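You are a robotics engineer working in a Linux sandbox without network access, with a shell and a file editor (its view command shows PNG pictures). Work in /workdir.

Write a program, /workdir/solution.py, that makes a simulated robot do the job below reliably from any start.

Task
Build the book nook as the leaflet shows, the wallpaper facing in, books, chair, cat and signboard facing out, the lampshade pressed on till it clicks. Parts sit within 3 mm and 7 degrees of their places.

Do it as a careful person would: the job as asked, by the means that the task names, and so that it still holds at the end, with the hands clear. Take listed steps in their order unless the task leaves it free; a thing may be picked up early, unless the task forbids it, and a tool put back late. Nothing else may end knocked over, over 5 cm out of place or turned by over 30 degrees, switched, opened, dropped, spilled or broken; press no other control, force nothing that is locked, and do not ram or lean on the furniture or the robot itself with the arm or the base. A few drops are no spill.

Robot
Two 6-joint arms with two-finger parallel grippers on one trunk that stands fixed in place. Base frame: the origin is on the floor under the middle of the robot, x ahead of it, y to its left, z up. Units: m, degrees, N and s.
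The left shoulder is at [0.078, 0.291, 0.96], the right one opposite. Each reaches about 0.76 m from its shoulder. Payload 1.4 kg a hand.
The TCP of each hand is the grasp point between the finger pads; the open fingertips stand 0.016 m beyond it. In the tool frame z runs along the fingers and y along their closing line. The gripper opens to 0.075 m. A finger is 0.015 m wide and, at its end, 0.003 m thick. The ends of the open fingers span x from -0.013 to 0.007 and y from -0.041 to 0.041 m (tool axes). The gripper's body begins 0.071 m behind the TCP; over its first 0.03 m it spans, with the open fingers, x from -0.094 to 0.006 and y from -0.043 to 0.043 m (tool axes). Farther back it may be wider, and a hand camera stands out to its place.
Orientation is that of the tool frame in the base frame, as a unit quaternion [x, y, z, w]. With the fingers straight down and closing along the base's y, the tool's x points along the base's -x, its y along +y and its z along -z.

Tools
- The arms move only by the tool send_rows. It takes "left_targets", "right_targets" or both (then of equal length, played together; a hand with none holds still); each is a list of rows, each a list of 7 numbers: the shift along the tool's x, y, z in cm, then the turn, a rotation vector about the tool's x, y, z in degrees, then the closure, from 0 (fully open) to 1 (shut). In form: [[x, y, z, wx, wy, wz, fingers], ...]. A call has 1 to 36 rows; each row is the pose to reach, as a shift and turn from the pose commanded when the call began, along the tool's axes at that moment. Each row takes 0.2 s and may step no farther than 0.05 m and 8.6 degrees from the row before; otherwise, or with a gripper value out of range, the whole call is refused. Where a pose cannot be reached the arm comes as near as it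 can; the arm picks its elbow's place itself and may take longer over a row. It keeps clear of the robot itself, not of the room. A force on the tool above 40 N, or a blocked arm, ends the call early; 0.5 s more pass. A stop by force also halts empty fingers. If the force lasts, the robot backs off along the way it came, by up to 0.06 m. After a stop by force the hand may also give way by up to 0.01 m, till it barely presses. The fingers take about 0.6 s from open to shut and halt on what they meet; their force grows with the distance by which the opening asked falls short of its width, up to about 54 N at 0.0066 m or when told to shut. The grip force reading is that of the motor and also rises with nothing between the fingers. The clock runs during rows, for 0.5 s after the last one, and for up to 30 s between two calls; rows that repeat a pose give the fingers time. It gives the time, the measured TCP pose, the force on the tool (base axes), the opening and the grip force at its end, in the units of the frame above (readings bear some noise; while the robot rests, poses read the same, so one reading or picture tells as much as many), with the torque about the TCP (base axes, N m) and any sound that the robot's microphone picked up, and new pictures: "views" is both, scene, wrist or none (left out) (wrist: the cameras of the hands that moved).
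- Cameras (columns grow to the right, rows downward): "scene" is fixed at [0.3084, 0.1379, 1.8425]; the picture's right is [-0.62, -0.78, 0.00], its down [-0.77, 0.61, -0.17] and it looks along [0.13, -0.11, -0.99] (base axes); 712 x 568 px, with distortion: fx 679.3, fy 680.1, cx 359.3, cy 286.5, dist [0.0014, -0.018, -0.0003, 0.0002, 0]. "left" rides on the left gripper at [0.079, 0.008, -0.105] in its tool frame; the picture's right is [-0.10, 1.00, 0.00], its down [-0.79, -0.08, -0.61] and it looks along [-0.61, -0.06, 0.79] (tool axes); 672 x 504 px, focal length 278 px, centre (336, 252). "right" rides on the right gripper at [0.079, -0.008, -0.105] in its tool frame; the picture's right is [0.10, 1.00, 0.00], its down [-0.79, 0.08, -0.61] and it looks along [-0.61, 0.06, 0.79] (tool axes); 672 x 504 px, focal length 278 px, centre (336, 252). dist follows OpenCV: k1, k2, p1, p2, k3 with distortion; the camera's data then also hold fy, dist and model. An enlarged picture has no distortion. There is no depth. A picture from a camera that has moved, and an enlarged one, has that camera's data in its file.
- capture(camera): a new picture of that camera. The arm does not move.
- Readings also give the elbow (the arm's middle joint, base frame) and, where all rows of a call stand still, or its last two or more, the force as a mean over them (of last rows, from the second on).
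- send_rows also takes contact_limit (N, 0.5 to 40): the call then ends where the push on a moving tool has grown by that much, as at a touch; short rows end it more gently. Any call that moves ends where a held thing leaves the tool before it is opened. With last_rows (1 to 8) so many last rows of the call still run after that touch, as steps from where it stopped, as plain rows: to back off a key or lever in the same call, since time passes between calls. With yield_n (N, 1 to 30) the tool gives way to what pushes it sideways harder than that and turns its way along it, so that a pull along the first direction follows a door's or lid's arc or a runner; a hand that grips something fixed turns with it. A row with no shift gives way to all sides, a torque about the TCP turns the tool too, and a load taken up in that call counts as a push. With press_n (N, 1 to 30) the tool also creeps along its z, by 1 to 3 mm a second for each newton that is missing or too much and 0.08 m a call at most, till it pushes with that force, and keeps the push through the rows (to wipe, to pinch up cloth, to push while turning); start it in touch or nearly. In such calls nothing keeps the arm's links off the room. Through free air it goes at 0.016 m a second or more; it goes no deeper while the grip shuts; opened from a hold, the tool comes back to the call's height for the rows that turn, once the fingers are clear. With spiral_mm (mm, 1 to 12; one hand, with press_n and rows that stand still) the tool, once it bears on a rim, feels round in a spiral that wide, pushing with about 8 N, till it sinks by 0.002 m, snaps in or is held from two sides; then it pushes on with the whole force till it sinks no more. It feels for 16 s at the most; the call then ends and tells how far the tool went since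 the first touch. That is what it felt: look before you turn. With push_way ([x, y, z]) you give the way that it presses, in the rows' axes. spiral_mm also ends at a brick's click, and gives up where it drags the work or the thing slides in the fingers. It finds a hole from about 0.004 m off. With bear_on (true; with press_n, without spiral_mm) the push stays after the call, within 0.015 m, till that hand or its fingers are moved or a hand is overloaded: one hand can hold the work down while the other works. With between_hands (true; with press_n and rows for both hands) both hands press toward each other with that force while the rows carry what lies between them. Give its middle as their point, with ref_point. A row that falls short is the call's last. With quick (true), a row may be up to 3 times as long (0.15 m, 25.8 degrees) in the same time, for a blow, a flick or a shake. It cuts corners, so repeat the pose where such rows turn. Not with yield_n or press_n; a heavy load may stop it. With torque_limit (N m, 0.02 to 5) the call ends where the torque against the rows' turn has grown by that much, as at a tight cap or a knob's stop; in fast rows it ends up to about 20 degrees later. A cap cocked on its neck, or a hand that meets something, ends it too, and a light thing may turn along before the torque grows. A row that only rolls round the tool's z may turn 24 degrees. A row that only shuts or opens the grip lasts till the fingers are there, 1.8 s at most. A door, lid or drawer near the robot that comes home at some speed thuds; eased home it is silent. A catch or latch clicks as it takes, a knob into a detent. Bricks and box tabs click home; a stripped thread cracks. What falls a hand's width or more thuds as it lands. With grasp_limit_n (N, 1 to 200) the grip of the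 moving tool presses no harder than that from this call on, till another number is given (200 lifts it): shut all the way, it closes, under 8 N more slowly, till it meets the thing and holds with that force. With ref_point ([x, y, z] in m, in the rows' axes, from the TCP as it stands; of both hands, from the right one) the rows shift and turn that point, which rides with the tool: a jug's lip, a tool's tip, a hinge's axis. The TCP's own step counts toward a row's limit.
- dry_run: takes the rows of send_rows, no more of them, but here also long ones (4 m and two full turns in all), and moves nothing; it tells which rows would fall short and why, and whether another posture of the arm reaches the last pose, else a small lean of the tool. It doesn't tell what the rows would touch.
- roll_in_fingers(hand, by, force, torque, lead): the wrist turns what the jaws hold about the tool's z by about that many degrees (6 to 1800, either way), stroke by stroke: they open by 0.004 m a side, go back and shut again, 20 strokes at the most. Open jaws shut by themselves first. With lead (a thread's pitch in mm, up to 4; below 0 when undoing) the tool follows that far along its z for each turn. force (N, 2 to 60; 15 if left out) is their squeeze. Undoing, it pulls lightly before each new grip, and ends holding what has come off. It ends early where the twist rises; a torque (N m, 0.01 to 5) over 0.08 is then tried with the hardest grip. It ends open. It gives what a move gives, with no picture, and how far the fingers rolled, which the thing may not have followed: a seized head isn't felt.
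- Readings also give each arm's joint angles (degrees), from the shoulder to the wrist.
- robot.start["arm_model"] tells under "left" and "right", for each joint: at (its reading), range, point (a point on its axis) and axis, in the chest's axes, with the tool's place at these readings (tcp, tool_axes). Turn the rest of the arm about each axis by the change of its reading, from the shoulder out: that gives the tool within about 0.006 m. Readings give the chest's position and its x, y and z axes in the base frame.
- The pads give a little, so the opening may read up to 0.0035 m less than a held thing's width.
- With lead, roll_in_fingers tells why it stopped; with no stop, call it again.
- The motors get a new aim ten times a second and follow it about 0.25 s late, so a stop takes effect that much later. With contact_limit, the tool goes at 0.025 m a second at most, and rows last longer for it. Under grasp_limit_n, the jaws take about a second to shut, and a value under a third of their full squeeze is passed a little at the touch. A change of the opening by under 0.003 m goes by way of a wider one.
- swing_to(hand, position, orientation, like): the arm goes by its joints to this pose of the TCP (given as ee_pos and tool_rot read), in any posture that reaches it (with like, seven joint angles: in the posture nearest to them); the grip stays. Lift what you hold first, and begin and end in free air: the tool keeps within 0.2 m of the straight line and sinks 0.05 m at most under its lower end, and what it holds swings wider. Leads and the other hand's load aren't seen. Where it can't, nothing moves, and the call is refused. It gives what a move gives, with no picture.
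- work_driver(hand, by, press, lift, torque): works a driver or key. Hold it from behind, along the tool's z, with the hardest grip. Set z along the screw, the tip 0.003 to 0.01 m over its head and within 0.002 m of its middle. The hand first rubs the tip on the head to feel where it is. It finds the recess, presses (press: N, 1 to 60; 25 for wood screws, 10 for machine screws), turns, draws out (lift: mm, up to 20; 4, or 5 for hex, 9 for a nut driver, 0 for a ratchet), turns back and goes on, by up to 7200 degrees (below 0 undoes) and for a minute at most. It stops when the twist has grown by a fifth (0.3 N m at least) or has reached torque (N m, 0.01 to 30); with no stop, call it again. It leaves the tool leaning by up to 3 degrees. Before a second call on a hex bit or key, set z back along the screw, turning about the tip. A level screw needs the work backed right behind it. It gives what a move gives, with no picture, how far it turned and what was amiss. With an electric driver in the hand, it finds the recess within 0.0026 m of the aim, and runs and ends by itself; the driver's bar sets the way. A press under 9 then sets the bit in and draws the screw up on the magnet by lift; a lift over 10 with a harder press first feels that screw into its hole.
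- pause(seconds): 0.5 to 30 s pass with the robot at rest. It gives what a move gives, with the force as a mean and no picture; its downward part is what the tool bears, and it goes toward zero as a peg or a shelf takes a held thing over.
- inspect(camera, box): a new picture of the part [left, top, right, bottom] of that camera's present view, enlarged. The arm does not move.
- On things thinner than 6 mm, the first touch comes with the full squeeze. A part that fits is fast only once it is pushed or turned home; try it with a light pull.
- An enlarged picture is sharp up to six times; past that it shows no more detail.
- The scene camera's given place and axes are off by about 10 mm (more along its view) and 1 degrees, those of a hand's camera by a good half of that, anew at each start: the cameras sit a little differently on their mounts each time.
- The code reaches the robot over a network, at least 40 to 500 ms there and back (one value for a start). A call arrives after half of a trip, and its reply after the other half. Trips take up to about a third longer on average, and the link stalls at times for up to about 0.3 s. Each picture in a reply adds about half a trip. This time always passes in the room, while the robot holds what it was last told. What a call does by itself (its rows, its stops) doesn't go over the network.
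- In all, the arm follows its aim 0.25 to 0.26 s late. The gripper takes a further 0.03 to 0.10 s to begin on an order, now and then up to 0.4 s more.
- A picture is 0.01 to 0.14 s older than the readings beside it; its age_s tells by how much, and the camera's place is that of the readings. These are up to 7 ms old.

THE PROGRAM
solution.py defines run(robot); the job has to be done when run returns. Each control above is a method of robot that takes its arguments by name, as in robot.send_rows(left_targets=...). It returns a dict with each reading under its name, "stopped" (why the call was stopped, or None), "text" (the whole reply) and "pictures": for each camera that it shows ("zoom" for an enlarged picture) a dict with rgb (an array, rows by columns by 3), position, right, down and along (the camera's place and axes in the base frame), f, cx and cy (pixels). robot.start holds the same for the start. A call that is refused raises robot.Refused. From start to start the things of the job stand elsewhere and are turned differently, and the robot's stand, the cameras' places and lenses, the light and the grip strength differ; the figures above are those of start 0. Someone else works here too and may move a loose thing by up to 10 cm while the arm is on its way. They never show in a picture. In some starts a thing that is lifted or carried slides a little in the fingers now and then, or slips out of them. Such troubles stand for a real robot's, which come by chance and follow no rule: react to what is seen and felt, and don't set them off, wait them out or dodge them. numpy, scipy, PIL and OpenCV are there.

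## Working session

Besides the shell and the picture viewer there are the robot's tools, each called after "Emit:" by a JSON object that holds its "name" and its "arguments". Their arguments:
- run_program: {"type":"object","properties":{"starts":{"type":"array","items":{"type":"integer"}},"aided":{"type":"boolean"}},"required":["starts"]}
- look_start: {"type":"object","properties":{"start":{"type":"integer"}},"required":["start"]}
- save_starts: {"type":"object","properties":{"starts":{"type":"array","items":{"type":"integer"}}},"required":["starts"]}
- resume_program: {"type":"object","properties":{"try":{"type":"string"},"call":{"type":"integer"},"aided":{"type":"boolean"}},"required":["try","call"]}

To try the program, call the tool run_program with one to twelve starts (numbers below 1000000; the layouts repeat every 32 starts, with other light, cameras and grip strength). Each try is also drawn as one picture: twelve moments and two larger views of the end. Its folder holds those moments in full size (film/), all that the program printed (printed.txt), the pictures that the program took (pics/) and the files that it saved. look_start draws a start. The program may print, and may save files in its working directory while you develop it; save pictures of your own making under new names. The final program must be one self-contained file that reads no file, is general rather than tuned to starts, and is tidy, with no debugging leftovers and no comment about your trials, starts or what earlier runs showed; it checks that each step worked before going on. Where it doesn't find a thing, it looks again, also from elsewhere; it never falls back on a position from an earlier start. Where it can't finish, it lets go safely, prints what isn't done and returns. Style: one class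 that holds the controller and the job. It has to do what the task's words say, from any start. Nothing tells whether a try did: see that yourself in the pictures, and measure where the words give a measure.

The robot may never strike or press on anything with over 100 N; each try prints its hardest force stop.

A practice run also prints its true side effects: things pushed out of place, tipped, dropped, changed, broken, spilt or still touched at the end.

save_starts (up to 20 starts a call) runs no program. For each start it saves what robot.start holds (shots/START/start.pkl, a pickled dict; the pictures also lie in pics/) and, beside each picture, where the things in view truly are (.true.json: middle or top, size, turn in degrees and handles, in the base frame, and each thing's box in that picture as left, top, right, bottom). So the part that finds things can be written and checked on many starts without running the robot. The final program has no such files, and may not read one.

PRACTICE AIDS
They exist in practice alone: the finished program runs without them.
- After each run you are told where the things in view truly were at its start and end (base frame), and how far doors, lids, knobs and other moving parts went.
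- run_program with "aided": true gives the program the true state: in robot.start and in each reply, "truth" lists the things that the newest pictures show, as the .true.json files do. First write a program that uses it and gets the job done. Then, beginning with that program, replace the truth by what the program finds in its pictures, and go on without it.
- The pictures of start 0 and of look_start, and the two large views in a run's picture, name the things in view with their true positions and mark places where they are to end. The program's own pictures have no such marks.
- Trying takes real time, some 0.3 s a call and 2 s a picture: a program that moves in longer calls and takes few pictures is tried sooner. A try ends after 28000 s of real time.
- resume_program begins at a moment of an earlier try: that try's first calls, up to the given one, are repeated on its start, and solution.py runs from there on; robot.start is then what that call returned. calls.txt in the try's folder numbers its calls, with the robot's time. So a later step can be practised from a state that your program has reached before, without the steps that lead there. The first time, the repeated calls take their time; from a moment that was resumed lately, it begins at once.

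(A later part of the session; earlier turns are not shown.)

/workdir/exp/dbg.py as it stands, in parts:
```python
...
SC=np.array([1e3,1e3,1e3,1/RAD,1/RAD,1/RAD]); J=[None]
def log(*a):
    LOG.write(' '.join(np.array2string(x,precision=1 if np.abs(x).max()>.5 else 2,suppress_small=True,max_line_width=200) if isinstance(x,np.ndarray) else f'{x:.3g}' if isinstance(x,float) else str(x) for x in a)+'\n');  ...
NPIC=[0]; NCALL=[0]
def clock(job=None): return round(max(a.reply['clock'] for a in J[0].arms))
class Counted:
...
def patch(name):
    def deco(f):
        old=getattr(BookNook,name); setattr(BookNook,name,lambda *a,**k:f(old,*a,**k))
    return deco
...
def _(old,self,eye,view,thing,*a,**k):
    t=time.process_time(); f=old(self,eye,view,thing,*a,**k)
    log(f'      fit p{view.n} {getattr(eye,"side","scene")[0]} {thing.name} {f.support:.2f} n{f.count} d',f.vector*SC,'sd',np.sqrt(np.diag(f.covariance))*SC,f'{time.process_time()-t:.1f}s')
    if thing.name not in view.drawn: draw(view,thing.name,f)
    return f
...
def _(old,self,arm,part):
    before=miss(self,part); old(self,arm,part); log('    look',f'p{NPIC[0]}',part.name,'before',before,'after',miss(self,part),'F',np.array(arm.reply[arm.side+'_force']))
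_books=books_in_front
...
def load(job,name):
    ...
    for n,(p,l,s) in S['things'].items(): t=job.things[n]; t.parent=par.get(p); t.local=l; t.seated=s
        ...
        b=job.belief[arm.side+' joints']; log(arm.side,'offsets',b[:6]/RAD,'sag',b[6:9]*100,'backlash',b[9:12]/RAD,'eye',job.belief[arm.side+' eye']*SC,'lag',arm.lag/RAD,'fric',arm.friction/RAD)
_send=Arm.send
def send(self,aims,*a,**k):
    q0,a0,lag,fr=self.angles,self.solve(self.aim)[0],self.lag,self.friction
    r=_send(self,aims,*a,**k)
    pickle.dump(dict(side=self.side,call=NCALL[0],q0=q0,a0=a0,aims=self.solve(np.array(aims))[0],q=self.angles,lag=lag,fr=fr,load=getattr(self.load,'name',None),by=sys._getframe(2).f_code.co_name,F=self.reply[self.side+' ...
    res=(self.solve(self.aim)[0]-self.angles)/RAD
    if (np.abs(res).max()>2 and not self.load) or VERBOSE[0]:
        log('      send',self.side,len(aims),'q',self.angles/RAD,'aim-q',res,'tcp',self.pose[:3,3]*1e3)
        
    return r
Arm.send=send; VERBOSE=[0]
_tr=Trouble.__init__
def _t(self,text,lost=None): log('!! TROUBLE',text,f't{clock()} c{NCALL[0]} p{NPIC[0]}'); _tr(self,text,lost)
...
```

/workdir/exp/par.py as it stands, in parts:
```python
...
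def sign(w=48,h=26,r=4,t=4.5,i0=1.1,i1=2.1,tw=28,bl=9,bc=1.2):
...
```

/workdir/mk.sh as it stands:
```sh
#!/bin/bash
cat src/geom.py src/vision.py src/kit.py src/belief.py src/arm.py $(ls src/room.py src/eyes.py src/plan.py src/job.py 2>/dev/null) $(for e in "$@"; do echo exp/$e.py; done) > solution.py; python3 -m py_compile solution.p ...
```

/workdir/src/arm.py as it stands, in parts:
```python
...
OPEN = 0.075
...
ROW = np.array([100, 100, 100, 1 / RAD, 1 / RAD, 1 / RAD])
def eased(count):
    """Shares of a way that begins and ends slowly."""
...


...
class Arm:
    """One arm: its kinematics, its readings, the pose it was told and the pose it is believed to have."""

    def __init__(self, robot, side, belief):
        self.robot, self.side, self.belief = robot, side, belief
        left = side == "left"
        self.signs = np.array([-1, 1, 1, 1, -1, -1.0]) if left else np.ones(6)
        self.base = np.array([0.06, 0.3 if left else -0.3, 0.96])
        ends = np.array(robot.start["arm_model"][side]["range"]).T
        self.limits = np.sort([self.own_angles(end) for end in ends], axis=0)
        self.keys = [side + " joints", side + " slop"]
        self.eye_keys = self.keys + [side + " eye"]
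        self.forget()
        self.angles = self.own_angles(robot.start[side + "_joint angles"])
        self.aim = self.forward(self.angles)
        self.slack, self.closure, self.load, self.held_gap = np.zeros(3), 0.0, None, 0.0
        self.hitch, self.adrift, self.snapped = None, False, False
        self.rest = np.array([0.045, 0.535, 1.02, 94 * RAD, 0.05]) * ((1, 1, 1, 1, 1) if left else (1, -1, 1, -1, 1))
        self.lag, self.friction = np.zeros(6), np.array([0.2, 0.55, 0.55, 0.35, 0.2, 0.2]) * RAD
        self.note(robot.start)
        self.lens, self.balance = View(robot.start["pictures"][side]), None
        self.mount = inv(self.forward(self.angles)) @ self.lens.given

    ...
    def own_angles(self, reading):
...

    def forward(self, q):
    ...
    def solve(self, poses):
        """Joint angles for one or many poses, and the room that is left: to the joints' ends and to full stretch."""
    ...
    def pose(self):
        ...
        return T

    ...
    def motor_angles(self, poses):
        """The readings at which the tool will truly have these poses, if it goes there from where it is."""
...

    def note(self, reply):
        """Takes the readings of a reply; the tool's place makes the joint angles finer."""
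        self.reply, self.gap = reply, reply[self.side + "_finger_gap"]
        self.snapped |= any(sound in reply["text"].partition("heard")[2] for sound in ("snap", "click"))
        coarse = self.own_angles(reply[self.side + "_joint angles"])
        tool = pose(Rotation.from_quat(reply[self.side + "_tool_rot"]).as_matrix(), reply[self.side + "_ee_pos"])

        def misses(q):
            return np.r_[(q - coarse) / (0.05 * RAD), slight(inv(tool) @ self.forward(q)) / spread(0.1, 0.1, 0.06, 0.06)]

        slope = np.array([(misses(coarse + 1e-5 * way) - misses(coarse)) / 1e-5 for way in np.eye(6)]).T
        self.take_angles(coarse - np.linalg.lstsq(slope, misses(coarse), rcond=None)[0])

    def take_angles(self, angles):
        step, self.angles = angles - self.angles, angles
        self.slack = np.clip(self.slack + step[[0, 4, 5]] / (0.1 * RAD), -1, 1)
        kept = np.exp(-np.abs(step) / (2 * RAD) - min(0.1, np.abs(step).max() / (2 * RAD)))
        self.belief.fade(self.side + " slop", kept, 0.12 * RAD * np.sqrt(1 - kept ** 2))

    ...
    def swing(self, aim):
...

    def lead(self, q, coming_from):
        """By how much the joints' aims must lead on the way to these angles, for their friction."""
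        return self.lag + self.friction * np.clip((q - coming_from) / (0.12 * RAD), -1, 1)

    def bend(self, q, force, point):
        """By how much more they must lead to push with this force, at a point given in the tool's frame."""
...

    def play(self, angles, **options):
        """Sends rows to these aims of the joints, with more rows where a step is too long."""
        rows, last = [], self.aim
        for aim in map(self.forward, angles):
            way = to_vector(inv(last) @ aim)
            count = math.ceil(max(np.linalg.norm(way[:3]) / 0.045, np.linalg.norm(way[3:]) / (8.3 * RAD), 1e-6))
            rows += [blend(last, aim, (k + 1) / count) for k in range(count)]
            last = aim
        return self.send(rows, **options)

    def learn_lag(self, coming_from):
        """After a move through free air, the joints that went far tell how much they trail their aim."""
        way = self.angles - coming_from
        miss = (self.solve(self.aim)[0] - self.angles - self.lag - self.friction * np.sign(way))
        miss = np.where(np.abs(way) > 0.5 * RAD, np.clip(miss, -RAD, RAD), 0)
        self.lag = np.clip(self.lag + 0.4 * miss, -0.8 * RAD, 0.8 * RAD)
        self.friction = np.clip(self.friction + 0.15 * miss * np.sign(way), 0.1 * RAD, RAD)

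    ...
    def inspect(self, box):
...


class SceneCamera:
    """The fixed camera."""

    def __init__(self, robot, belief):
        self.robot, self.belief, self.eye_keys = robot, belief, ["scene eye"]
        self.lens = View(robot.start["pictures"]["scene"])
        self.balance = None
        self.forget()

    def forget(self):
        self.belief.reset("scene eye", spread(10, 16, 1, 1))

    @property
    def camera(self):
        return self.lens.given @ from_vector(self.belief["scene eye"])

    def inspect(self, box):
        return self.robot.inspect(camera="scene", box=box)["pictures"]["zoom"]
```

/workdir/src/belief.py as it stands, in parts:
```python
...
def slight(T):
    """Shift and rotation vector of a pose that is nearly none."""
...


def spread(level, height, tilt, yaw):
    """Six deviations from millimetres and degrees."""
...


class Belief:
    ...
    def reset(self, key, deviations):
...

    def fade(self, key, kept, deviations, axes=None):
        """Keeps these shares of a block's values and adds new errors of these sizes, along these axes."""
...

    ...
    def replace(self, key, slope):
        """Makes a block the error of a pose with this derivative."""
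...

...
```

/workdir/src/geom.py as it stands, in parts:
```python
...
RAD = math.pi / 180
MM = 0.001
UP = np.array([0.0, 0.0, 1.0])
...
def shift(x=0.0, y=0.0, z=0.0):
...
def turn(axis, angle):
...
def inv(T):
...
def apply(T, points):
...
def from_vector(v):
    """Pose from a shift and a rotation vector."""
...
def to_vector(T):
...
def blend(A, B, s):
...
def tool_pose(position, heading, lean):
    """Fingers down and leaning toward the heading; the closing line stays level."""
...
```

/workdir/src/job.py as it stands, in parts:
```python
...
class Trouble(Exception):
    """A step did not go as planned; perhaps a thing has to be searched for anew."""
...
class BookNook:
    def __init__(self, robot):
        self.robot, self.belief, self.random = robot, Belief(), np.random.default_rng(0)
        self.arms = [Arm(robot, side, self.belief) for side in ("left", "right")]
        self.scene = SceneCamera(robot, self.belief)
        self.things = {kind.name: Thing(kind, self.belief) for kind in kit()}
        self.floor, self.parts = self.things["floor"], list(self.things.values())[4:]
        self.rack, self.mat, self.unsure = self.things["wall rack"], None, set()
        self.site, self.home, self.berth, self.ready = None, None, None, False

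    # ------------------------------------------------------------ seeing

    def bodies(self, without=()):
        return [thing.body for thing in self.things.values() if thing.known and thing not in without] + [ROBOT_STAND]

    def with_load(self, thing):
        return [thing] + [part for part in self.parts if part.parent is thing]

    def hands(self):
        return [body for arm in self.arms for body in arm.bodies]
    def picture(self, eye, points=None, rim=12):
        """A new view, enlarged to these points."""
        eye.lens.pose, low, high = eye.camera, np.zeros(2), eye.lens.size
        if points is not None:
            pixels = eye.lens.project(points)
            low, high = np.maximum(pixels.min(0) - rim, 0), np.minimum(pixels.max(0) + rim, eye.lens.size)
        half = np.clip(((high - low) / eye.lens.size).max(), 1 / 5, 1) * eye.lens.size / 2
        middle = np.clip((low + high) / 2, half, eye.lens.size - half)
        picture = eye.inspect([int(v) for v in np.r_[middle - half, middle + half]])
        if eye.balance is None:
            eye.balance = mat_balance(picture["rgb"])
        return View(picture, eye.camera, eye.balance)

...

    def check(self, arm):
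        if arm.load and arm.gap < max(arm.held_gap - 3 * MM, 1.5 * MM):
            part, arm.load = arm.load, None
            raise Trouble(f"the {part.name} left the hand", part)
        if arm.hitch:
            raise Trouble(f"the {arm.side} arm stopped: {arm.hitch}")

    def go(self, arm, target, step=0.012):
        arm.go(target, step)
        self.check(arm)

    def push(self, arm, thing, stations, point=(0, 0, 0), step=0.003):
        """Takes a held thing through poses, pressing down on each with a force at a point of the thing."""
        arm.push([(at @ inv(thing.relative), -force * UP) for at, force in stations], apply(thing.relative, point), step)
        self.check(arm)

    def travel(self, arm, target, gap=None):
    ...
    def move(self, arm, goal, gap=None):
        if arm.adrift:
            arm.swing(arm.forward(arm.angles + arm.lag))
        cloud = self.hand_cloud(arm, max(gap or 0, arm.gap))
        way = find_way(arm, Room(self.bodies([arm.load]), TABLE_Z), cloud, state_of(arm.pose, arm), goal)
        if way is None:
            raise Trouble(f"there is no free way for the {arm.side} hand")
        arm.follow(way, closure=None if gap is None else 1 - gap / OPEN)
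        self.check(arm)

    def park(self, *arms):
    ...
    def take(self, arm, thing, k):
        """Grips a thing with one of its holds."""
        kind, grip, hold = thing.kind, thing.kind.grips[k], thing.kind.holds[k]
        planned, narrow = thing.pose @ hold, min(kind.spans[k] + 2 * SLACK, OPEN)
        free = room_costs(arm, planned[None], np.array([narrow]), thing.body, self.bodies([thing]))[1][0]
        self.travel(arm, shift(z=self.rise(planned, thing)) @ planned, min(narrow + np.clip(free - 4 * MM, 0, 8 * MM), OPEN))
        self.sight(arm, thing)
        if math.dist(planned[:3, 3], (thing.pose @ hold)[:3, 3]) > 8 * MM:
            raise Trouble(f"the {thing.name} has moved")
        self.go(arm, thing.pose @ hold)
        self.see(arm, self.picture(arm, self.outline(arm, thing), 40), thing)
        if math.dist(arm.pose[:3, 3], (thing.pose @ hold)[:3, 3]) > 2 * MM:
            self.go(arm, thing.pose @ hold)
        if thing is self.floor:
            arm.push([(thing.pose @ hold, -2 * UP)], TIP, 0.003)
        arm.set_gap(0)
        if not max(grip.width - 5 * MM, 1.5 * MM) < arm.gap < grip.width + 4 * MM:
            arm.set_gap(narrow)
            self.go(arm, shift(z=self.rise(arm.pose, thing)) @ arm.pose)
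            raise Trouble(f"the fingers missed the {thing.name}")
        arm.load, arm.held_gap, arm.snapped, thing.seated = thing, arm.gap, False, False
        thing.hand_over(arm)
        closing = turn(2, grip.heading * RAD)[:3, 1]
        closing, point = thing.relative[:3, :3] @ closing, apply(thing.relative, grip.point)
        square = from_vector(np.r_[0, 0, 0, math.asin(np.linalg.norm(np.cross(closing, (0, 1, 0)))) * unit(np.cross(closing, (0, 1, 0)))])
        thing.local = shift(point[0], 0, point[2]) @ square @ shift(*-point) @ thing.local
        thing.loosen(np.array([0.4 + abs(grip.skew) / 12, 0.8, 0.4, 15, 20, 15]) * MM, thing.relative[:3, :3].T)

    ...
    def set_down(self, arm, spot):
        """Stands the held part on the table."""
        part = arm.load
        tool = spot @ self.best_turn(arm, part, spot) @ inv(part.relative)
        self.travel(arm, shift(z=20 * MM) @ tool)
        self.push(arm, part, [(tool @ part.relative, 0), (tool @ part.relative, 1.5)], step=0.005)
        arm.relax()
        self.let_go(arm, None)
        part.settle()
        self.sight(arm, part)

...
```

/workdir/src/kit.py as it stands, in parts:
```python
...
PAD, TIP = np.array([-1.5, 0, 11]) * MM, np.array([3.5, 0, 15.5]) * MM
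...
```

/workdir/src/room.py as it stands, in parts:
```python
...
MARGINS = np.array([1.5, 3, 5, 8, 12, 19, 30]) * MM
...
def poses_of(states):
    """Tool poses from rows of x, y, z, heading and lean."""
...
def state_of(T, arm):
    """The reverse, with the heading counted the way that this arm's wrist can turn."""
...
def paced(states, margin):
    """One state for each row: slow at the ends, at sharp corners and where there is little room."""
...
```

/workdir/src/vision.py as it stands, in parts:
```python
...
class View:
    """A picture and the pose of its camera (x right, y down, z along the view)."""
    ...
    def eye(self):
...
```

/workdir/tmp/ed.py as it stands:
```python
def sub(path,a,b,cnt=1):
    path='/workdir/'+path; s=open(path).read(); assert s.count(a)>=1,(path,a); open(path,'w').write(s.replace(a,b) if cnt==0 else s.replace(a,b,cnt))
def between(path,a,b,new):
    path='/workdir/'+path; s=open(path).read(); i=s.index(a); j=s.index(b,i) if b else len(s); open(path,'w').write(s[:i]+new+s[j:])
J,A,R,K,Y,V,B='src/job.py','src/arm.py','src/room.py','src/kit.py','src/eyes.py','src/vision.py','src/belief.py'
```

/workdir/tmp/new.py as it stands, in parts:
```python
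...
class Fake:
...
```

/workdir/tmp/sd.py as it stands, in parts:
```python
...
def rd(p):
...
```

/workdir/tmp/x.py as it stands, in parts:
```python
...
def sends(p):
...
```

```bash
cd /workdir && cat > tmp/sd6.py <<'E'
exec(open('/workdir/tmp/new.py').read())
from sd import rd
job=BookNook(Fake(6))
for st,side in ((38,'left'),(33,'right'),(43,'left')):
  arm=job.arms[side=='right']
  S=[s for s in rd(f'/workdir/runs/018_start{st}/sends.pkl') if s['side']==side]
  L=[(s,n) for s,n in zip(S,S[1:]) if np.abs(n['q0']-s['q']).max()>1e-9]
  for s,n in L[::max(1,len(L)//11)]:
    print(st,s['call'],s['by'][:3],'q',np.degrees(s['q']).round(0),'later',np.degrees(n['q0']-s['q']),'tool',(slight(inv(arm.forward(s['q']))@arm.forward(n['q0']))*np.r_[1e3,1e3,1e3,57.3,57.3,57.3]).round(1))
E
python3 tmp/sd6.py | sed 's/  */ /g; s/\[ /[/g'; cat start0/pics/000_left.json | head -c 900
```

```text
38 23 fol q [-50. 5. 109. 76. -37. -105.] later [0.2 0.04 -0.04 -0.09 -0.03 0.17] tool [-0.7 -0.4 0.6 -0. -0. -0. ]
38 76 fol q [-18. 40. 97. 35. 20. 69.] later [0.18 -0.02 0.16 0.04 0.32 0.37] tool [0.8 -0.7 0.1 0.2 -0.2 0.1]
38 125 go q [-3. 28. 122. 17. 3. 15.] later [0.09 0.01 -0.03 0.08 0.05 0.03] tool [0.2 0.4 -0.1 0. 0. -0.1]
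38 171 go q [-3. 36. 101. 44. -1. 1.] later [0.11 -0.05 0.05 -0.06 0.05 0.08] tool [-0. 0.5 -0.1 0.1 -0.1 -0. ]
38 199 go q [-11. 59. 51. 70. -2. -99.] later [0.06 0.19 0.43 -0.44 -0.05 0.02] tool [-0.7 0.4 3.5 -0.2 -0.1 -0. ]
38 229 go q [-11. 60. 49. 72. -2. -99.] later [0.07 0.4 -0.72 0.42 -0. -0.01] tool [-0.5 -0.8 0.2 -0.1 -0. -0.1]
38 259 go q [-36. 68. 52. 33. -26. -36.] later [0.07 0.06 -0.16 0.06 0.02 0.05] tool [-0.7 0.2 0.2 0. -0. -0. ]
38 285 fol q [-16. 24. 110. -4. -2. 0.] later [0.1 -0.01 0.11 -0.12 -0.08 -0.14] tool [0.4 1. 0.1 -0.2 -0. -0.2]
38 310 rel q [-27. 57. 61. 42. -12. -24.] later [0.08 0.15 -0.24 0.09 0.07 0. ] tool [-0.5 0.3 0.4 0. 0. -0.1]
38 360 fol q [-55. 63. 53. 42. 1. 6.] later [0.06 -0.26 0.55 -0.34 0.11 -0.02] tool [0.6 0.2 -0.1 0.1 -0.1 -0.1]
38 411 fol q [-35. 39. 107. 1. 13. 21.] later [0.01 -0.08 0.09 -0.1 0.07 -0.03] tool [-0.2 -0.1 -0.3 0. -0.1 -0. ]
38 442 fol q [-45. 54. 62. 48. 21. 56.] later [0.14 -0.17 0.36 -0.13 0.15 0.13] tool [1.1 -0.2 -0.4 0.1 -0.1 -0. ]
33 38 fol q [-0. 42. 52. 79. -24. -76.] later [-0.15 0.09 -0.21 0.11 -0.08 -0.13] tool [0.6 -0.6 -0.6 0.1 -0.1 -0. ]
33 61 fol q [5. 30. 109. 7. 30. 39.] later [-0. 0.32 -0.47 0.16 0.07 0.03] tool [-0.7 1. 1. 0.1 -0. 0. ]
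33 139 fol q [37. 59. 56. 56. -13. -58.] later [-0.12 -0.23 0.41 -0.25 -0.09 -0.16] tool [0.8 -0.2 -0.4 0. -0.1 -0.1]
33 164 go q [0. 68. 48. 40. 42. 57.] later [-0.05 0.67 -1.34 0.75 -0.01 -0.01] tool [-0.6 1.1 0.8 0.1 0. -0. ]
33 190 rel q [39. 47. 77. 34. 11. 31.] later [-0.02 0.08 -0.14 0.06 -0.01 -0.07] tool [-0.3 -0. 0.2 0. 0. -0.1]
33 214 go q [35. 51. 53. 64. -21. -60.] later [-0.15 -0.13 0.25 -0.15 -0.08 -0.08] tool [1. -0.4 -0.4 0. -0.1 0. ]
33 235 go q [17. 34. 105. 25. 0. 3.] later [0.01 0.03 -0.09 0.05 0.02 -0.06] tool [-0.4 -0. -0.1 0. -0. -0.1]
33 258 fol q [28. 28. 100. 20. 3. 7.] later [-0.05 0.09 -0.11 -0.02 -0. -0.08] tool [-0.5 -0.3 0.3 0. -0. -0. ]
33 287 go q [-5. 66. 59. 59. -50. -96.] later [-0.08 0.13 -0.16 0.18 -0.11 -0.13] tool [0.4 0. -0.2 -0. -0.1 0. ]
33 311 fol q [42. 39. 95. 45. -0. -99.] later [-0.29 -0.05 0.04 0.01 -0.17 -0.23] tool [1.5 0.4 -0.1 0. -0.2 0.1]
33 335 go q [40. 30. 123. -18. 2. 4.] later [-0.05 0.03 -0.02 -0.05 0.02 0.02] tool [-0.2 -0.4 0.2 0. -0.1 0.1]
33 358 go q [45. 29. 110. 8. 21. 34.] later [-0.07 0.12 -0.16 0.02 -0.02 -0.06] tool [-0.5 -0.1 0.6 0. -0. 0. ]
43 23 fol q [-19. 4. 96. 79. 3. -99.] later [0.14 -0.25 0.33 -0.04 0.02 0.1 ] tool [-0.9 1.1 0.2 -0. 0. -0. ]
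43 57 fol q [-19. 35. 92. 7. -1. -0.] later [0.01 -0.04 -0.07 0.11 -0. -0.03] tool [-0.5 0.1 -0.4 -0. -0. -0. ]
43 75 rel q [11. 44. 67. 55. 8. 27.] later [-0.01 0.06 -0.08 0. -0. -0.04] tool [-0.3 0.1 0.1 -0. -0. -0. ]
43 92 go q [37. 57. 66. 42. -0. 7.] later [0.03 0.04 -0.17 0.33 0.03 0.08] tool [0.5 0.2 -0.4 0. 0.2 0.1]
43 108 fol q [-22. 59. 59. 47. -1. 1.] later [-0.02 0.11 -0.26 0.07 0.04 0.04] tool [-0.8 -0.3 -0. 0. -0.1 0.1]
43 123 fol q [-2. 61. 57. 24. -6. -7.] later [0.04 -0.01 -0.09 0.07 -0.01 0.06] tool [-0.5 0.5 -0.2 -0. -0. 0. ]
43 139 go q [-48. 50. 79. 45. 3. 41.] later [-0.11 -0.07 0.01 -0.02 0. -0.05] tool [-0.8 -0.5 -0.4 -0. -0.1 0.1]
43 153 go q [-17. 49. 77. 55. -8. -94.] later [0.05 -0.17 0.42 -0.24 0.04 0.1 ] tool [-0.3 1. 0.5 -0. 0. 0.1]
43 167 fol q [-9. 64. 55. 19. 10. 12.] later [-0.02 0.01 -0.12 0.08 -0.05 -0.01] tool [-0.6 -0. -0.2 -0. -0. 0. ]
43 180 rel q [-21. 26. 123. -11. -6. -6.] later [0.03 -0.05 -0.1 0.19 -0.05 0.02] tool [-0.4 0.4 -0.2 -0.1 0. -0. ]
43 216 fol q [-19. 45. 62. 65. -4. -20.] later [0.03 0.04 -0.11 0.06 -0.05 0.05] tool [-0.3 0.3 -0.1 -0.1 -0. 0. ]
43 230 go q [-19. 45. 64. 62. -5. -20.] later [0.06 0.05 -0.13 0.09 -0.03 0.04] tool [-0.3 0.5 -0.1 -0. 0. -0. ]
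43 291 fol q [-24. 79. 23. 36. -13. -14.] later [0.02 0.19 -0.52 0.36 0.01 0.02] tool [-0.4 0.3 -0.3 -0. 0. 0. ]
{"position": [0.2096, 0.1751, 1.1283], "right": [0.0982, 0.9952, -0.0088], "down": [0.785, -0.072, 0.6153], "along": [0.6117, -0.0673, -0.7883], "f": 277.7, "cx": 336.0, "cy": 252.0, "age_s": 0.027}
```

```bash
cd /workdir && cat > exp/e11.py <<'E'
def run(robot):
    job=BookNook(robot); arm=job.arms[0]; rng=np.random.default_rng(1); out=[]
    q=np.radians([-25,56,49,75,-2,-99]); arm.swing(tool_pose((0.4,0.15,0.95),-0.4,0.1)); arm.swing(arm.forward(q))
    def rec(tag):
        r=arm.reply; out.append(dict(tag=tag,aim=arm.aim,q=arm.angles,raw={k:v for k,v in r.items() if k.startswith('left') or k=='text'}))
    def cam():
        p=robot.inspect(camera='left',box=[100,100,300,250]); out.append(dict(tag='cam',cam=View(p['pictures']['zoom']).given,mount=arm.mount))
    arm.note(robot.pause(seconds=1)); rec('start'); cam()
    for j,st in ((2,0.3),(1,0.3),(3,0.25)):
        for s in [-1]*8+[1]*8:
            q=q+np.eye(6)[j]*s*st*RAD; arm.play([q]); rec(f'J{j+1}')
    for i in range(14):
        here=arm.forward(np.radians([-25,56,49,75,-2,-99]))
        arm.go(shift(*rng.uniform(-.002,.002,2),0.012*(i%2))@here,0.007); rec('go'); arm.note(robot.pause(seconds=0.7)); rec('pause')
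    for qq in ([-25,30,90,30,40,100],[10,20,100,20,-50,-60],[-40,45,40,60,30,0]):
        arm.swing(arm.forward(np.radians(qq))); arm.note(robot.pause(seconds=1)); rec('swing'); cam()
    pickle.dump(out,open('o.pkl','wb'))
E
./mk.sh dbg e11
```

```text
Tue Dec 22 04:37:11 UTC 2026
```

Emit:
{"name": "run_program", "arguments": {"starts": [38]}}

```text
start 38: the program crashed; ended at 117 s after 87 calls; force stops 0; side effects: none; picture: runs/021_start38/film.png
truly, at the start (base frame, m): model floor middle [0.569, 0.15, 0.75], turned -101.0 degrees; model bookshelf middle [0.657, -0.154, 0.757], turned -16.0 degrees; model bookshelf middle [0.676, 0.003, 0.757], turned 145.0 degrees; model bookshelf middle [0.571, -0.003, 0.757], turned 8.0 degrees; model armchair middle [0.527, -0.144, 0.761], turned -106.0 degrees; model pot plant middle [0.693, 0.159, 0.752], turned 43.0 degrees; model lamp stand middle [0.49, 0.005, 0.773], turned -150.0 degrees; model footstool middle [0.384, -0.152, 0.747], turned 35.0 degrees; model table leg middle [0.445, -0.223, 0.754], turned -63.0 degrees; model table disc middle [0.435, 0.002, 0.747], turned 84.0 degrees; model teapot middle [0.469, -0.084, 0.748], turned -158.0 degrees; model window wall middle [0.612, 0.435, 0.809], turned -65.0 degrees; model picture wall middle [0.574, 0.417, 0.813], turned -65.0 degrees; model clock wall middle [0.536, 0.399, 0.813], turned -65.0 degrees; model signboard middle [0.432, 0.516, 0.762], turned -88.0 degrees; model railing middle [0.435, 0.41, 0.762], turned -88.0 degrees
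truly, at the end (base frame, m): model floor middle [0.569, 0.15, 0.75], turned -101.0 degrees; model bookshelf middle [0.657, -0.154, 0.757], turned -16.0 degrees; model bookshelf middle [0.676, 0.003, 0.757], turned 145.0 degrees; model bookshelf middle [0.571, -0.003, 0.757], turned 8.0 degrees; model armchair middle [0.527, -0.144, 0.761], turned -106.0 degrees; model pot plant middle [0.693, 0.159, 0.752], turned 43.0 degrees; model lamp stand middle [0.49, 0.005, 0.773], turned -150.0 degrees; model footstool middle [0.384, -0.152, 0.747], turned 35.0 degrees; model table leg middle [0.445, -0.223, 0.754], turned -63.0 degrees; model table disc middle [0.435, 0.002, 0.747], turned 84.0 degrees; model teapot middle [0.469, -0.084, 0.748], turned -158.0 degrees; model window wall middle [0.612, 0.435, 0.809], turned -65.0 degrees; model picture wall middle [0.574, 0.417, 0.813], turned -65.0 degrees; model clock wall middle [0.536, 0.399, 0.813], turned -65.0 degrees; model signboard middle [0.432, 0.516, 0.762], turned -88.0 degrees; model railing middle [0.435, 0.41, 0.762], turned -88.0 degrees
Traceback (most recent call last):
  File "solution.py", line 2356, in run
    arm.swing(arm.forward(np.radians(qq))); arm.note(robot.pause(seconds=1)); rec('swing'); cam()
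    ~~~~~~~~~^^^^^^^^^^^^^^^^^^^^^^^^^^^^^
  File "solution.py", line 927, in swing
    self.note(self.robot.swing_to(hand=self.side, position=aim[:3, 3].tolist(),
              ~~~~~~~~~~~~~~~~~~~^^^^^^^^^^^^^^^^^^^^^^^^^^^^^^^^^^^^^^^^^^^^^^
  File "solution.py", line 2238, in f
    NCALL[0]+=1; r=getattr(s.r,n)(**k); s.last=r
                   ~~~~~~~~~~~~~~^^^^^
Refused: it found no way there; nothing moved
```

```bash
cd /workdir && cat > tmp/sd5.py <<'E'
exec(open('/workdir/tmp/new.py').read())
job=BookNook(Fake(6)); arm=job.arms[0]
O=pickle.load(open('/workdir/runs/021_start38/o.pkl','rb')); last=None
for o in O:
    if o['tag']=='cam':
        print('cam mount',(to_vector(inv(T)@o['cam'])*np.r_[1e3,1e3,1e3,57.3,57.3,57.3]),to_vector(o['mount'])[:3]*1e3,'fk',((arm.forward(q)-T)[:3,3]*1e3).round(1)); continue
    r=o['raw']; q=arm.own_angles(r['left_joint angles']); T=pose(Rotation.from_quat(r['left_tool_rot']).as_matrix(),r['left_ee_pos'])
    d=np.degrees(q-(q if last is None else last))[:5].round(1)
    if o['tag']!='pause' or np.abs(d).max()>.15: print(o['tag'][:3],'dq',d,'r',np.degrees(arm.solve(o['aim'])[0]-q)[1:4]); last=q
E
python3 tmp/sd5.py | sed 's/  */ /g; s/\[ /[/g; s/\. / /g'
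```

```text
Traceback (most recent call last):
  File "/workdir/tmp/sd5.py", line 3, in <module>
    O=pickle.load(open('/workdir/runs/021_start38/o.pkl','rb')); last=None
                  ~~~~^^^^^^^^^^^^^^^^^^^^^^^^^^^^^^^^^^^^^^^^
FileNotFoundError: [Errno 2] No such file or directory: '/workdir/runs/021_start38/o.pkl'
```

```bash
cd /workdir && python3 - <<'E' | sed 's/  */ /g; s/\[ /[/g; s/\. / /g'
import sys; sys.path.insert(0,'tmp')
from sd import *
S=rd('/workdir/runs/021_start38/sends.pkl')
for s,n in zip(S,S[1:]):
    print(s['call'],'dq',np.degrees(s['q']-s['q0'])[:5].round(1),'r',np.degrees(s['aims'][-1]-s['q'])[1:4], np.degrees(n['q0']-s['q'])[1:4].round(1) if np.abs(n['q0']-s['q']).max()>.002 else '')
E
```

```text
3 dq [-0.1 0.8 -1.6 0.8 0 ] r [0.51 -0.12 -0.03] 
4 dq [-0 0.1 -0.2 0.1 -0.2] r [0.42 -0.19 -0.09] 
5 dq [-0 0.1 -0.7 0.2 0 ] r [0.31 0.19 -0.33] 
6 dq [0 -0 -0 -0 0.] r [0.31 -0.1 -0.31] 
7 dq [0 -0 -0.2 -0.2 -0 ] r [0.34 -0.22 -0.06] 
8 dq [-0 0.1 -0.7 0.3 0 ] r [0.2 0.21 -0.4 ] 
9 dq [-0 0 -0.6 0 0 ] r [0.19 0.49 -0.42] 
10 dq [0 0.1 -0 -0 -0 ] r [0.14 0.24 -0.39] 
11 dq [-0 -0 0.2 -0.3 0 ] r [0.19 0.39 -0.12] 
12 dq [-0 -0.1 0.6 -0.2 -0 ] r [0.26 0.09 0.07] 
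13 dq [0 0.1 0.1 0.2 -0 ] r [0.17 0.27 -0.12] 
14 dq [0 0.1 0.6 -0.1 0 ] r [0.11 -0.08 0.02] 
15 dq [0 -0.1 0.2 -0.2 0 ] r [0.21 0.01 0.21] 
16 dq [-0 0 0.2 -0 -0 ] r [0.2 0.1 0.21] 
17 dq [0 0 0.1 0.4 0 ] r [0.18 0.3 -0.18] 
18 dq [-0 -0 0 -0.1 0 ] r [0.22 0.58 -0.12] 
19 dq [-0 0 -0 0.2 -0.1] r [-0.09 0.61 -0.3 ] 
20 dq [0 0 -0 0.2 0 ] r [-0.43 0.62 -0.45] 
21 dq [0 -0 0 -0.1 0 ] r [-0.69 0.58 -0.35] 
22 dq [-0 -0.2 0.6 -0.4 -0 ] r [-0.78 0.02 0.03] 
23 dq [-0 0 -0 0.1 0 ] r [-1.1 0.07 -0.05] 
24 dq [0 -0.5 -0.1 -0 -0 ] r [-0.93 0.18 -0.02] 
25 dq [0 0 -0 0.1 0 ] r [-1.26 0.21 -0.11] 
26 dq [-0.1 -0.3 0 -0.1 -0 ] r [-1.28 0.19 -0.05] 
27 dq [0.1 -0.4 0.4 0.1 0.1] r [-0.57 -0.18 -0.11] 
28 dq [-0 -0.1 0.4 -0.5 0 ] r [-0.19 -0.6 0.41] 
29 dq [-0 0.1 -0.3 0.4 0 ] r [0.03 -0.29 -0 ] 
30 dq [0 -0 0 -0.2 -0 ] r [0.36 -0.31 0.19] 
31 dq [0 0 -0 0 0.] r [0.64 -0.31 0.16] 
32 dq [0.2 0.3 0 -0 0 ] r [0.67 -0.32 0.19] 
33 dq [-0.1 0.1 -0.1 0.2 0 ] r [0.83 -0.23 0.03] 
34 dq [-0 0.3 0 -0.1 0 ] r [0.83 -0.28 0.1 ] 
35 dq [0 0.1 -0.1 0 -0.1] r [0.69 -0.22 -0.18] 
36 dq [-0 0 0.1 -0.4 0 ] r [0.69 -0.28 -0.06] 
37 dq [-0.1 0.1 -0.1 0 -0 ] r [0.59 -0.19 -0.32] 
38 dq [0 0.1 -0 -0.1 0 ] r [0.51 -0.17 -0.47] 
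39 dq [0.1 0 0.3 -1.1 -0 ] r [0.47 -0.47 0.38] 
40 dq [-0 0.1 -0.1 0 0 ] r [0.41 -0.4 0.08] 
41 dq [-0 0.1 -0.6 -0 0.1] r [0.3 0.19 -0.15] 
42 dq [0.1 0.1 -0 -0.1 -0.1] r [0.2 0.22 -0.28] 
43 dq [-0 -0 0 -0 0.] r [0.25 0.2 -0.02] 
44 dq [-0.1 -0.1 0.8 -0.3 -0 ] r [0.32 -0.55 0.54] 
45 dq [0 0.1 0 0.5 0 ] r [0.22 -0.58 0.26] 
46 dq [0 -0.1 0.1 -0.1 -0 ] r [0.27 -0.63 0.57] 
47 dq [0 -0 -0 0.3 0 ] r [0.28 -0.62 0.54] 
48 dq [0 -0 0.1 -0.1 0 ] r [0.33 -0.71 0.87] 
49 dq [-0 0 -0 0.1 -0 ] r [0.31 -0.69 1.06] 
50 dq [-0 0 0 0.8 0 ] r [0.31 -0.7 0.5 ] 
51 dq [0.1 0 0 -0.1 -0.3] r [0.19 -0.77 0.67] 
52 dq [-0.2 -0.1 -2 2.6 0.2] r [-0.95 -0.51 0.34] 
53 dq [-0.1 0.1 1.6 -2.1 -0 ] r [0.67 0.64 -0.45] 
54 dq [0.2 0.7 -4.1 3.2 -0 ] r [0.7 -0.47 0.36] 
55 dq [-0.3 -0.2 3.4 -2.9 -0 ] r [-0.31 0.42 -0.35] 
56 dq [0.3 0.3 -2.8 2.6 -0 ] r [0.35 -0.65 0.5 ] [-0 -0.2 0.1]
57 dq [-0.3 -0.4 4 -3.2 0.1] r [-1.02 0.75 -0.51] [-0 0.2 -0.1]
58 dq [0.1 0.1 -3.2 2.9 -0 ] r [-0.9 -0.32 0.32] 
59 dq [-0.1 -0.2 3.1 -2.7 -0 ] r [-0.92 0.92 -0.71] 
60 dq [0 0.1 -3.5 3.2 -0 ] r [-0.89 0.29 -0.29] 
61 dq [0.2 0.7 2.4 -2.9 0.1] r [0.33 0.53 -0.44] 
62 dq [0.1 -0.8 -1.6 2.1 -0 ] r [-0.97 -0.11 0.14] 
63 dq [-0.1 0.3 1.3 -2 0 ] r [0.56 0.53 -0.41] 
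```

```bash
cd /workdir && cp -r src src_018 && python3 - <<'E'
exec(open('/workdir/tmp/ed.py').read())
sub(A,'''    """One arm: its kinematics, its readings, the pose it was told and the pose it is believed to have."""

    def __init__(self, robot, side, belief):
        self.robot, self.side, self.belief = robot, side, belief
''','''    """What is known of an arm: its kinematics, its readings, the pose it was told and the pose it is believed to have."""

    def __init__(self, start, side, belief):
        self.side, self.belief = side, belief
''')
sub(A,'robot.start','start',0)
sub(A,'''        self.angles = self.own_angles(start[side + "_joint angles"])
        self.aim = self.forward(self.angles)
''','''        self.angles = self.own_angles(start[side + "_joint angles"])
''')
sub(A,'''        self.note(start)
        self.lens, self.balance = View(start["pictures"][side]), None
        self.mount = inv(self.forward(self.angles)) @ self.lens.given
''','''        self.note(start)
        self.aim, self.lens, self.balance = self.forward(self.angles), View(start["pictures"][side]), None
        self.mount = inv(self.aim) @ self.lens.given
''')
between(A,'    def note(self, reply):','    def take_angles','''    def note(self, reply):
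        """Takes the readings of a reply."""
        self.gap = reply[self.side + "_finger_gap"]
        self.snapped |= any(sound in reply["text"].partition("heard")[2] for sound in ("snap", "click"))
        self.locate(pose(Rotation.from_quat(reply[self.side + "_tool_rot"]).as_matrix(), reply[self.side + "_ee_pos"]))

''')
sub(A,'''    def take_angles(self, angles):
        step, self.angles''','''    def locate(self, tool):
        """Takes the tool's pose as the motors read it."""
        angles = self.solve(tool)[0]
        step, self.angles''')
between(A,'    def send(self','    def lead(','')
between(A,'    def play(self','    def learn_lag','')
sub(A,'self.lag + 0.4 * miss','self.lag + 0.2 * miss'); sub(A,'self.friction + 0.15 * miss * np.sign(way), 0.1 * RAD, RAD)','self.friction + 0.2 * miss * np.sign(way), 0.1 * RAD, 1.2 * RAD)')
between(A,'    def go(self','class SceneCamera','''    def descent(self, tool, point):
        """A function of the height: the motion up from this pose along which no lifting joint comes to stick.

        To that end the hand pitches a little, about a point that rises straight.
        """
        out = turn(2, self.solve(tool)[0][0])[:3, 0]

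        def raised(rate, height):
            return shift(*point + height * UP) @ from_vector(np.r_[0, 0, 0, rate * height * np.cross(UP, out)]) @ shift(*-point)

        rates = np.linspace(-0.2, 0.2, 17) * RAD / MM
        here, aside, *above = self.solve(np.array([np.eye(4), shift(*out * MM)] + [raised(rate, 6 * MM) for rate in rates]) @ tool)[0]
        moving = (np.abs(above - here) / (np.abs(aside - here) + 0.15 * RAD))[:, 1:4].min(1)
        return functools.partial(raised, rates[np.argmax(np.minimum(moving, 2.5) - 3 * np.abs(rates) * MM / RAD)])


''')
between(A,'class SceneCamera',None,'''class SceneCamera:
    """What is known of the fixed camera."""

    def __init__(self, start, belief):
        self.side, self.belief, self.eye_keys = "scene", belief, ["scene eye"]
        self.lens, self.balance = View(start["pictures"]["scene"]), None
        self.forget()

    def forget(self):
        self.belief.reset("scene eye", spread(10, 16, 1, 1))

    @property
    def camera(self):
        return self.lens.given @ from_vector(self.belief["scene eye"])
''')
sub(J,'Arm(robot, side','Arm(robot.start, side'); sub(J,'SceneCamera(robot,','SceneCamera(robot.start,')
sub(J,'''    # ------------------------------------------------------------ seeing
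''','''    # ------------------------------------------------------------ driving the arms

    def send(self, arm, aims, closure=None):
        """Plays rows to these poses, which are given as the motors read them."""
        arm.closure = arm.closure if closure is None else closure
        for first in range(0, len(aims), 36):
            rows = [[*(to_vector(inv(arm.aim) @ aim) * ROW).tolist(), arm.closure] for aim in aims[first:first + 36]]
            reply = self.robot.send_rows(**{arm.side + "_targets": rows})
            arm.note(reply)
            arm.aim = aims[first + len(rows) - 1]
            if reply["stopped"] or "out of reach" in reply["text"]:
                arm.aim, arm.adrift = arm.forward(arm.angles + arm.lag), True
                raise Trouble(f"the {arm.side} arm stopped: {reply['stopped'] or 'out of reach'}")
            if arm.load and arm.gap < max(arm.held_gap - 3 * MM, 1.5 * MM):
                raise Trouble(f"the {arm.load.name} left the hand", arm.load)

    def swing(self, arm, aim):
        arm.note(self.robot.swing_to(hand=arm.side, position=aim[:3, 3].tolist(),
                                     orientation=Rotation.from_matrix(aim[:3, :3]).as_quat().tolist()))
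        arm.aim, arm.adrift = aim, False

    def play(self, arm, angles, closure=None):
        """Sends rows to these aims of the joints, with more rows where a step is too long."""
        rows, last = [], arm.aim
        for aim in map(arm.forward, angles):
            way = to_vector(inv(last) @ aim)
            count = math.ceil(max(np.linalg.norm(way[:3]) / 0.045, np.linalg.norm(way[3:]) / (8.3 * RAD), 1e-6))
            rows += [blend(last, aim, (k + 1) / count) for k in range(count)]
            last = aim
        self.send(arm, rows, closure)

    def go(self, arm, target, step=0.012):
        """A straight move through free air to a true pose."""
        start, here = arm.angles, arm.pose
        way = to_vector(inv(here) @ target)
        shares = eased(2 + math.ceil(max(np.linalg.norm(way[:3]) / step, np.linalg.norm(way[3:]) / (4 * RAD))))
        angles = arm.motor_angles(np.array([blend(here, target, share) for share in np.r_[0, shares]]))
        self.play(arm, angles + arm.lead(angles[-1], start))
        arm.learn_lag(start)

    def follow(self, arm, states, closure=None):
        """Goes through free air along these states, one in each row."""
        angles = np.r_[[arm.angles], arm.motor_angles(poses_of(states))]
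        before = angles[np.maximum(np.arange(len(angles)) - 2, 0)]
        self.play(arm, (angles + arm.lead(angles, before))[1:], closure)
        arm.learn_lag(before[-1])

    def press(self, arm, stations, point, step):
        """Goes through true poses, each with the force that a point, given in the tool's frame, is to bear down with."""
        poses, forces = [arm.pose], [0.0]
        for target, force in stations:
            here, felt = poses[-1], forces[-1]
            turned = np.linalg.norm(to_vector(inv(here) @ target)[3:])
            count = math.ceil(max(math.dist(apply(here, point), apply(target, point)) / step, 0.06 * turned / step,
                                  abs(force - felt) / 3, 1))
            poses += [blend(here, target, (k + 1) / count) for k in range(count)]
            forces += [felt + (force - felt) * (k + 1) / count for k in range(count)]
        angles, deeper = (arm.motor_angles(shift(z=-depth) @ np.array(poses)) for depth in (0, 1.5 * MM))
        rows = np.arange(len(angles))
        ways = angles[np.maximum(rows, 2).clip(0, rows[-1])] - angles[np.maximum(rows - 2, 0)]
        ways += (deeper - angles) * np.greater(forces, 0)[:, None]
        self.play(arm, angles + arm.lead(ways, 0) + [arm.bend(q, -force * UP, point) for q, force in zip(angles, forces)])
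        self.belief.fade(arm.side + " slop", np.full(6, 0.7), np.full(6, 0.12 * RAD))

    def relax(self, arm):
        """Takes back all push, so that the hand stays where it is when it lets go."""
        aim, slack = arm.solve(arm.aim)[0], arm.angles + arm.lag
        self.play(arm, [(aim + slack) / 2, slack])

    def set_gap(self, arm, gap):
        self.send(arm, [arm.aim], float(np.clip(1 - gap / OPEN, 0, 1)))

    # ------------------------------------------------------------ seeing
''')
sub(J,'''        picture = eye.inspect([int(v) for v in np.r_[middle - half, middle + half]])
''','''        reply = self.robot.inspect(camera=eye.side, box=[int(v) for v in np.r_[middle - half, middle + half]])
        picture = reply["pictures"]["zoom"]
        if eye in self.arms:
            eye.locate(View(picture).given @ inv(eye.mount))
''')
between(J,'    def check(self, arm):','    def push(self','')
sub(J,'''        arm.push([(at @ inv(thing.relative), -force * UP) for at, force in stations], apply(thing.relative, point), step)
        self.check(arm)
''','''        self.press(arm, [(at @ inv(thing.relative), force) for at, force in stations], apply(thing.relative, point), step)
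''')
sub(J,'''        arm.follow(way, closure=None if gap is None else 1 - gap / OPEN)
        self.check(arm)
''','''        self.follow(arm, way, None if gap is None else 1 - gap / OPEN)
''')
sub(J,'arm.push([(thing.pose @ hold, -2 * UP)], TIP, 0.003)','self.press(arm, [(thing.pose @ hold, 2)], TIP, 0.003)')
import re
s=open('/workdir/'+J).read()
s=s.replace('arm.relax()','self.relax(arm)')
s=re.sub(r'arm\.(swing|set_gap|follow|go)\(',r'self.\1(arm, ',s)
open('/workdir/'+J,'w').write(s)

# debug layer
D='exp/dbg.py'
sub(D,"def clock(job=None): return round(max(a.reply['clock'] for a in J[0].arms))","CLOCK=[0]; LAST=[None]\ndef clock(job=None): return round(CLOCK[0])")
sub(D,"s.last=r\n","s.last=r\n            if 'clock' in r and n!='inspect': CLOCK[0]=r['clock']; LAST[0]=r\n")
sub(D,",'F',np.array(arm.reply[arm.side+'_force']))",")")
between(D,"_send=Arm.send","_tr=Trouble",'''@patch('send')
def _(old,job,self,aims,*a,**k):
    q0,a0,lag,fr=self.angles,self.solve(self.aim)[0],self.lag,self.friction
    try: old(job,self,aims,*a,**k)
    finally:
        pickle.dump(dict(side=self.side,call=NCALL[0],q0=q0,a0=a0,aims=self.solve(np.array(aims))[0],q=self.angles,lag=lag,fr=fr,load=getattr(self.load,'name',None),by=sys._getframe(3).f_code.co_name,F=LAST[0][self.side+'_force'],coarse=self.own_angles(LAST[0][self.side+'_joint angles']),gap=self.gap),SENDS); SENDS.flush()
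''')
sub(D,'''getattr(eye,"side","scene")[0]''','eye.side[0]')
E
cat > exp/e11.py <<'E'
def run(robot):
    job=BookNook(robot); arm=job.arms[0]; rng=np.random.default_rng(1); out=[]
    job.swing(arm,tool_pose((0.4,0.15,0.95),-0.4,0.1))
    for name,st in (('stretch',(0.49,0.1,0.86,1.2,0)),('fold',(0.40,0.14,0.84,-0.6,0.2)),('lean',(0.6,0.05,0.87,-0.7,0.6))):
        base=poses_of(np.array(st)); job.follow(arm,paced(np.array([state_of(arm.pose,arm),np.add(st,(0,0,0.02,0,0))]),MARGINS[-1]))
        log(name,arm.angles/RAD)
        d0=arm.angles; job.picture(arm); log('camera-tool',slight(inv(arm.forward(d0))@arm.forward(arm.angles))*SC)
        for mode in ('plain','sweep'):
            E=[]
            for i in range(9):
                T=shift(*rng.uniform(-.0015,.0015,2))@base; p=T[:3,3]-0.02*UP
                up=arm.descent(T,p) if mode=='sweep' else lambda h:shift(z=h)
                def err(h): return (apply(arm.pose@inv(T),p)-p-h*UP)*1e3
                job.go(arm,up(.021)@T); job.go(arm,up(.009)@T,.007); e1=err(.009)
                job.press(arm,[(up(.005)@T,0),(up(.004)@T,0)],np.zeros(3),.003); E.append(np.r_[e1,err(.004)])
            E=np.array(E); log(name,mode,np.degrees(np.linalg.norm(to_vector(up(.001))[3:])),'mean',E[1:].mean(0),'sd',E[1:].std(0))
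E
./mk.sh dbg e11
```

```text
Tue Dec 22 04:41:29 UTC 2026
```

Emit:
{"name": "run_program", "arguments": {"starts": [38,43]}}

```text
start 38: the program ran to its end; ended at 308 s after 169 calls; force stops 0; side effects: none; picture: runs/022_start38/film.png
truly, at the start (base frame, m): model floor middle [0.569, 0.15, 0.75], turned -101.0 degrees; model bookshelf middle [0.657, -0.154, 0.757], turned -16.0 degrees; model bookshelf middle [0.676, 0.003, 0.757], turned 145.0 degrees; model bookshelf middle [0.571, -0.003, 0.757], turned 8.0 degrees; model armchair middle [0.527, -0.144, 0.761], turned -106.0 degrees; model pot plant middle [0.693, 0.159, 0.752], turned 43.0 degrees; model lamp stand middle [0.49, 0.005, 0.773], turned -150.0 degrees; model footstool middle [0.384, -0.152, 0.747], turned 35.0 degrees; model table leg middle [0.445, -0.223, 0.754], turned -63.0 degrees; model table disc middle [0.435, 0.002, 0.747], turned 84.0 degrees; model teapot middle [0.469, -0.084, 0.748], turned -158.0 degrees; model window wall middle [0.612, 0.435, 0.809], turned -65.0 degrees; model picture wall middle [0.574, 0.417, 0.813], turned -65.0 degrees; model clock wall middle [0.536, 0.399, 0.813], turned -65.0 degrees; model signboard middle [0.432, 0.516, 0.762], turned -88.0 degrees; model railing middle [0.435, 0.41, 0.762], turned -88.0 degrees
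truly, at the end (base frame, m): model floor middle [0.569, 0.15, 0.75], turned -101.0 degrees; model bookshelf middle [0.657, -0.154, 0.757], turned -16.0 degrees; model bookshelf middle [0.676, 0.003, 0.757], turned 145.0 degrees; model bookshelf middle [0.571, -0.003, 0.757], turned 8.0 degrees; model armchair middle [0.527, -0.144, 0.761], turned -106.0 degrees; model pot plant middle [0.693, 0.159, 0.752], turned 43.0 degrees; model lamp stand middle [0.49, 0.005, 0.773], turned -150.0 degrees; model footstool middle [0.384, -0.152, 0.747], turned 35.0 degrees; model table leg middle [0.445, -0.223, 0.754], turned -63.0 degrees; model table disc middle [0.435, 0.002, 0.747], turned 84.0 degrees; model teapot middle [0.469, -0.084, 0.748], turned -158.0 degrees; model window wall middle [0.612, 0.435, 0.809], turned -65.0 degrees; model picture wall middle [0.574, 0.417, 0.813], turned -65.0 degrees; model clock wall middle [0.536, 0.399, 0.813], turned -65.0 degrees; model signboard middle [0.432, 0.516, 0.762], turned -88.0 degrees; model railing middle [0.435, 0.41, 0.762], turned -88.0 degrees

start 43: the program ran to its end; ended at 279 s after 169 calls; force stops 0; side effects: none; picture: runs/022_start43/film.png
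truly, at the start (base frame, m): model floor middle [0.553, 0.11, 0.75], turned -91.0 degrees; model bookshelf middle [0.672, 0.285, 0.757], turned 95.0 degrees; model bookshelf middle [0.683, 0.176, 0.757], turned -116.0 degrees; model bookshelf middle [0.519, -0.17, 0.757], turned 102.0 degrees; model armchair middle [0.682, 0.065, 0.761], turned -6.0 degrees; model pot plant middle [0.455, 0.004, 0.752], turned -7.0 degrees; model lamp stand middle [0.592, -0.198, 0.773], turned 28.0 degrees; model footstool middle [0.499, -0.256, 0.747], turned -55.0 degrees; model table leg middle [0.456, -0.096, 0.754], turned -116.0 degrees; model table disc middle [0.431, -0.044, 0.747], turned 89.0 degrees; model teapot middle [0.464, -0.192, 0.748], turned -57.0 degrees; model window wall middle [0.582, 0.301, 0.809], turned -95.0 degrees; model picture wall middle [0.54, 0.305, 0.813], turned -95.0 degrees; model clock wall middle [0.498, 0.309, 0.813], turned -95.0 degrees; model signboard middle [0.393, 0.448, 0.762], turned -89.0 degrees; model railing middle [0.394, 0.342, 0.762], turned -89.0 degrees
truly, at the end (base frame, m): model floor middle [0.553, 0.11, 0.75], turned -91.0 degrees; model bookshelf middle [0.672, 0.285, 0.757], turned 95.0 degrees; model bookshelf middle [0.683, 0.176, 0.757], turned -116.0 degrees; model bookshelf middle [0.519, -0.17, 0.757], turned 102.0 degrees; model armchair middle [0.682, 0.065, 0.761], turned -6.0 degrees; model pot plant middle [0.455, 0.004, 0.752], turned -7.0 degrees; model lamp stand middle [0.592, -0.198, 0.773], turned 28.0 degrees; model footstool middle [0.499, -0.256, 0.747], turned -55.0 degrees; model table leg middle [0.456, -0.096, 0.754], turned -116.0 degrees; model table disc middle [0.431, -0.044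, 0.747], turned 89.0 degrees; model teapot middle [0.464, -0.192, 0.748], turned -57.0 degrees; model window wall middle [0.582, 0.301, 0.809], turned -95.0 degrees; model picture wall middle [0.54, 0.305, 0.813], turned -95.0 degrees; model clock wall middle [0.498, 0.309, 0.813], turned -95.0 degrees; model signboard middle [0.393, 0.448, 0.762], turned -89.0 degrees; model railing middle [0.394, 0.342, 0.762], turned -89.0 degrees
```

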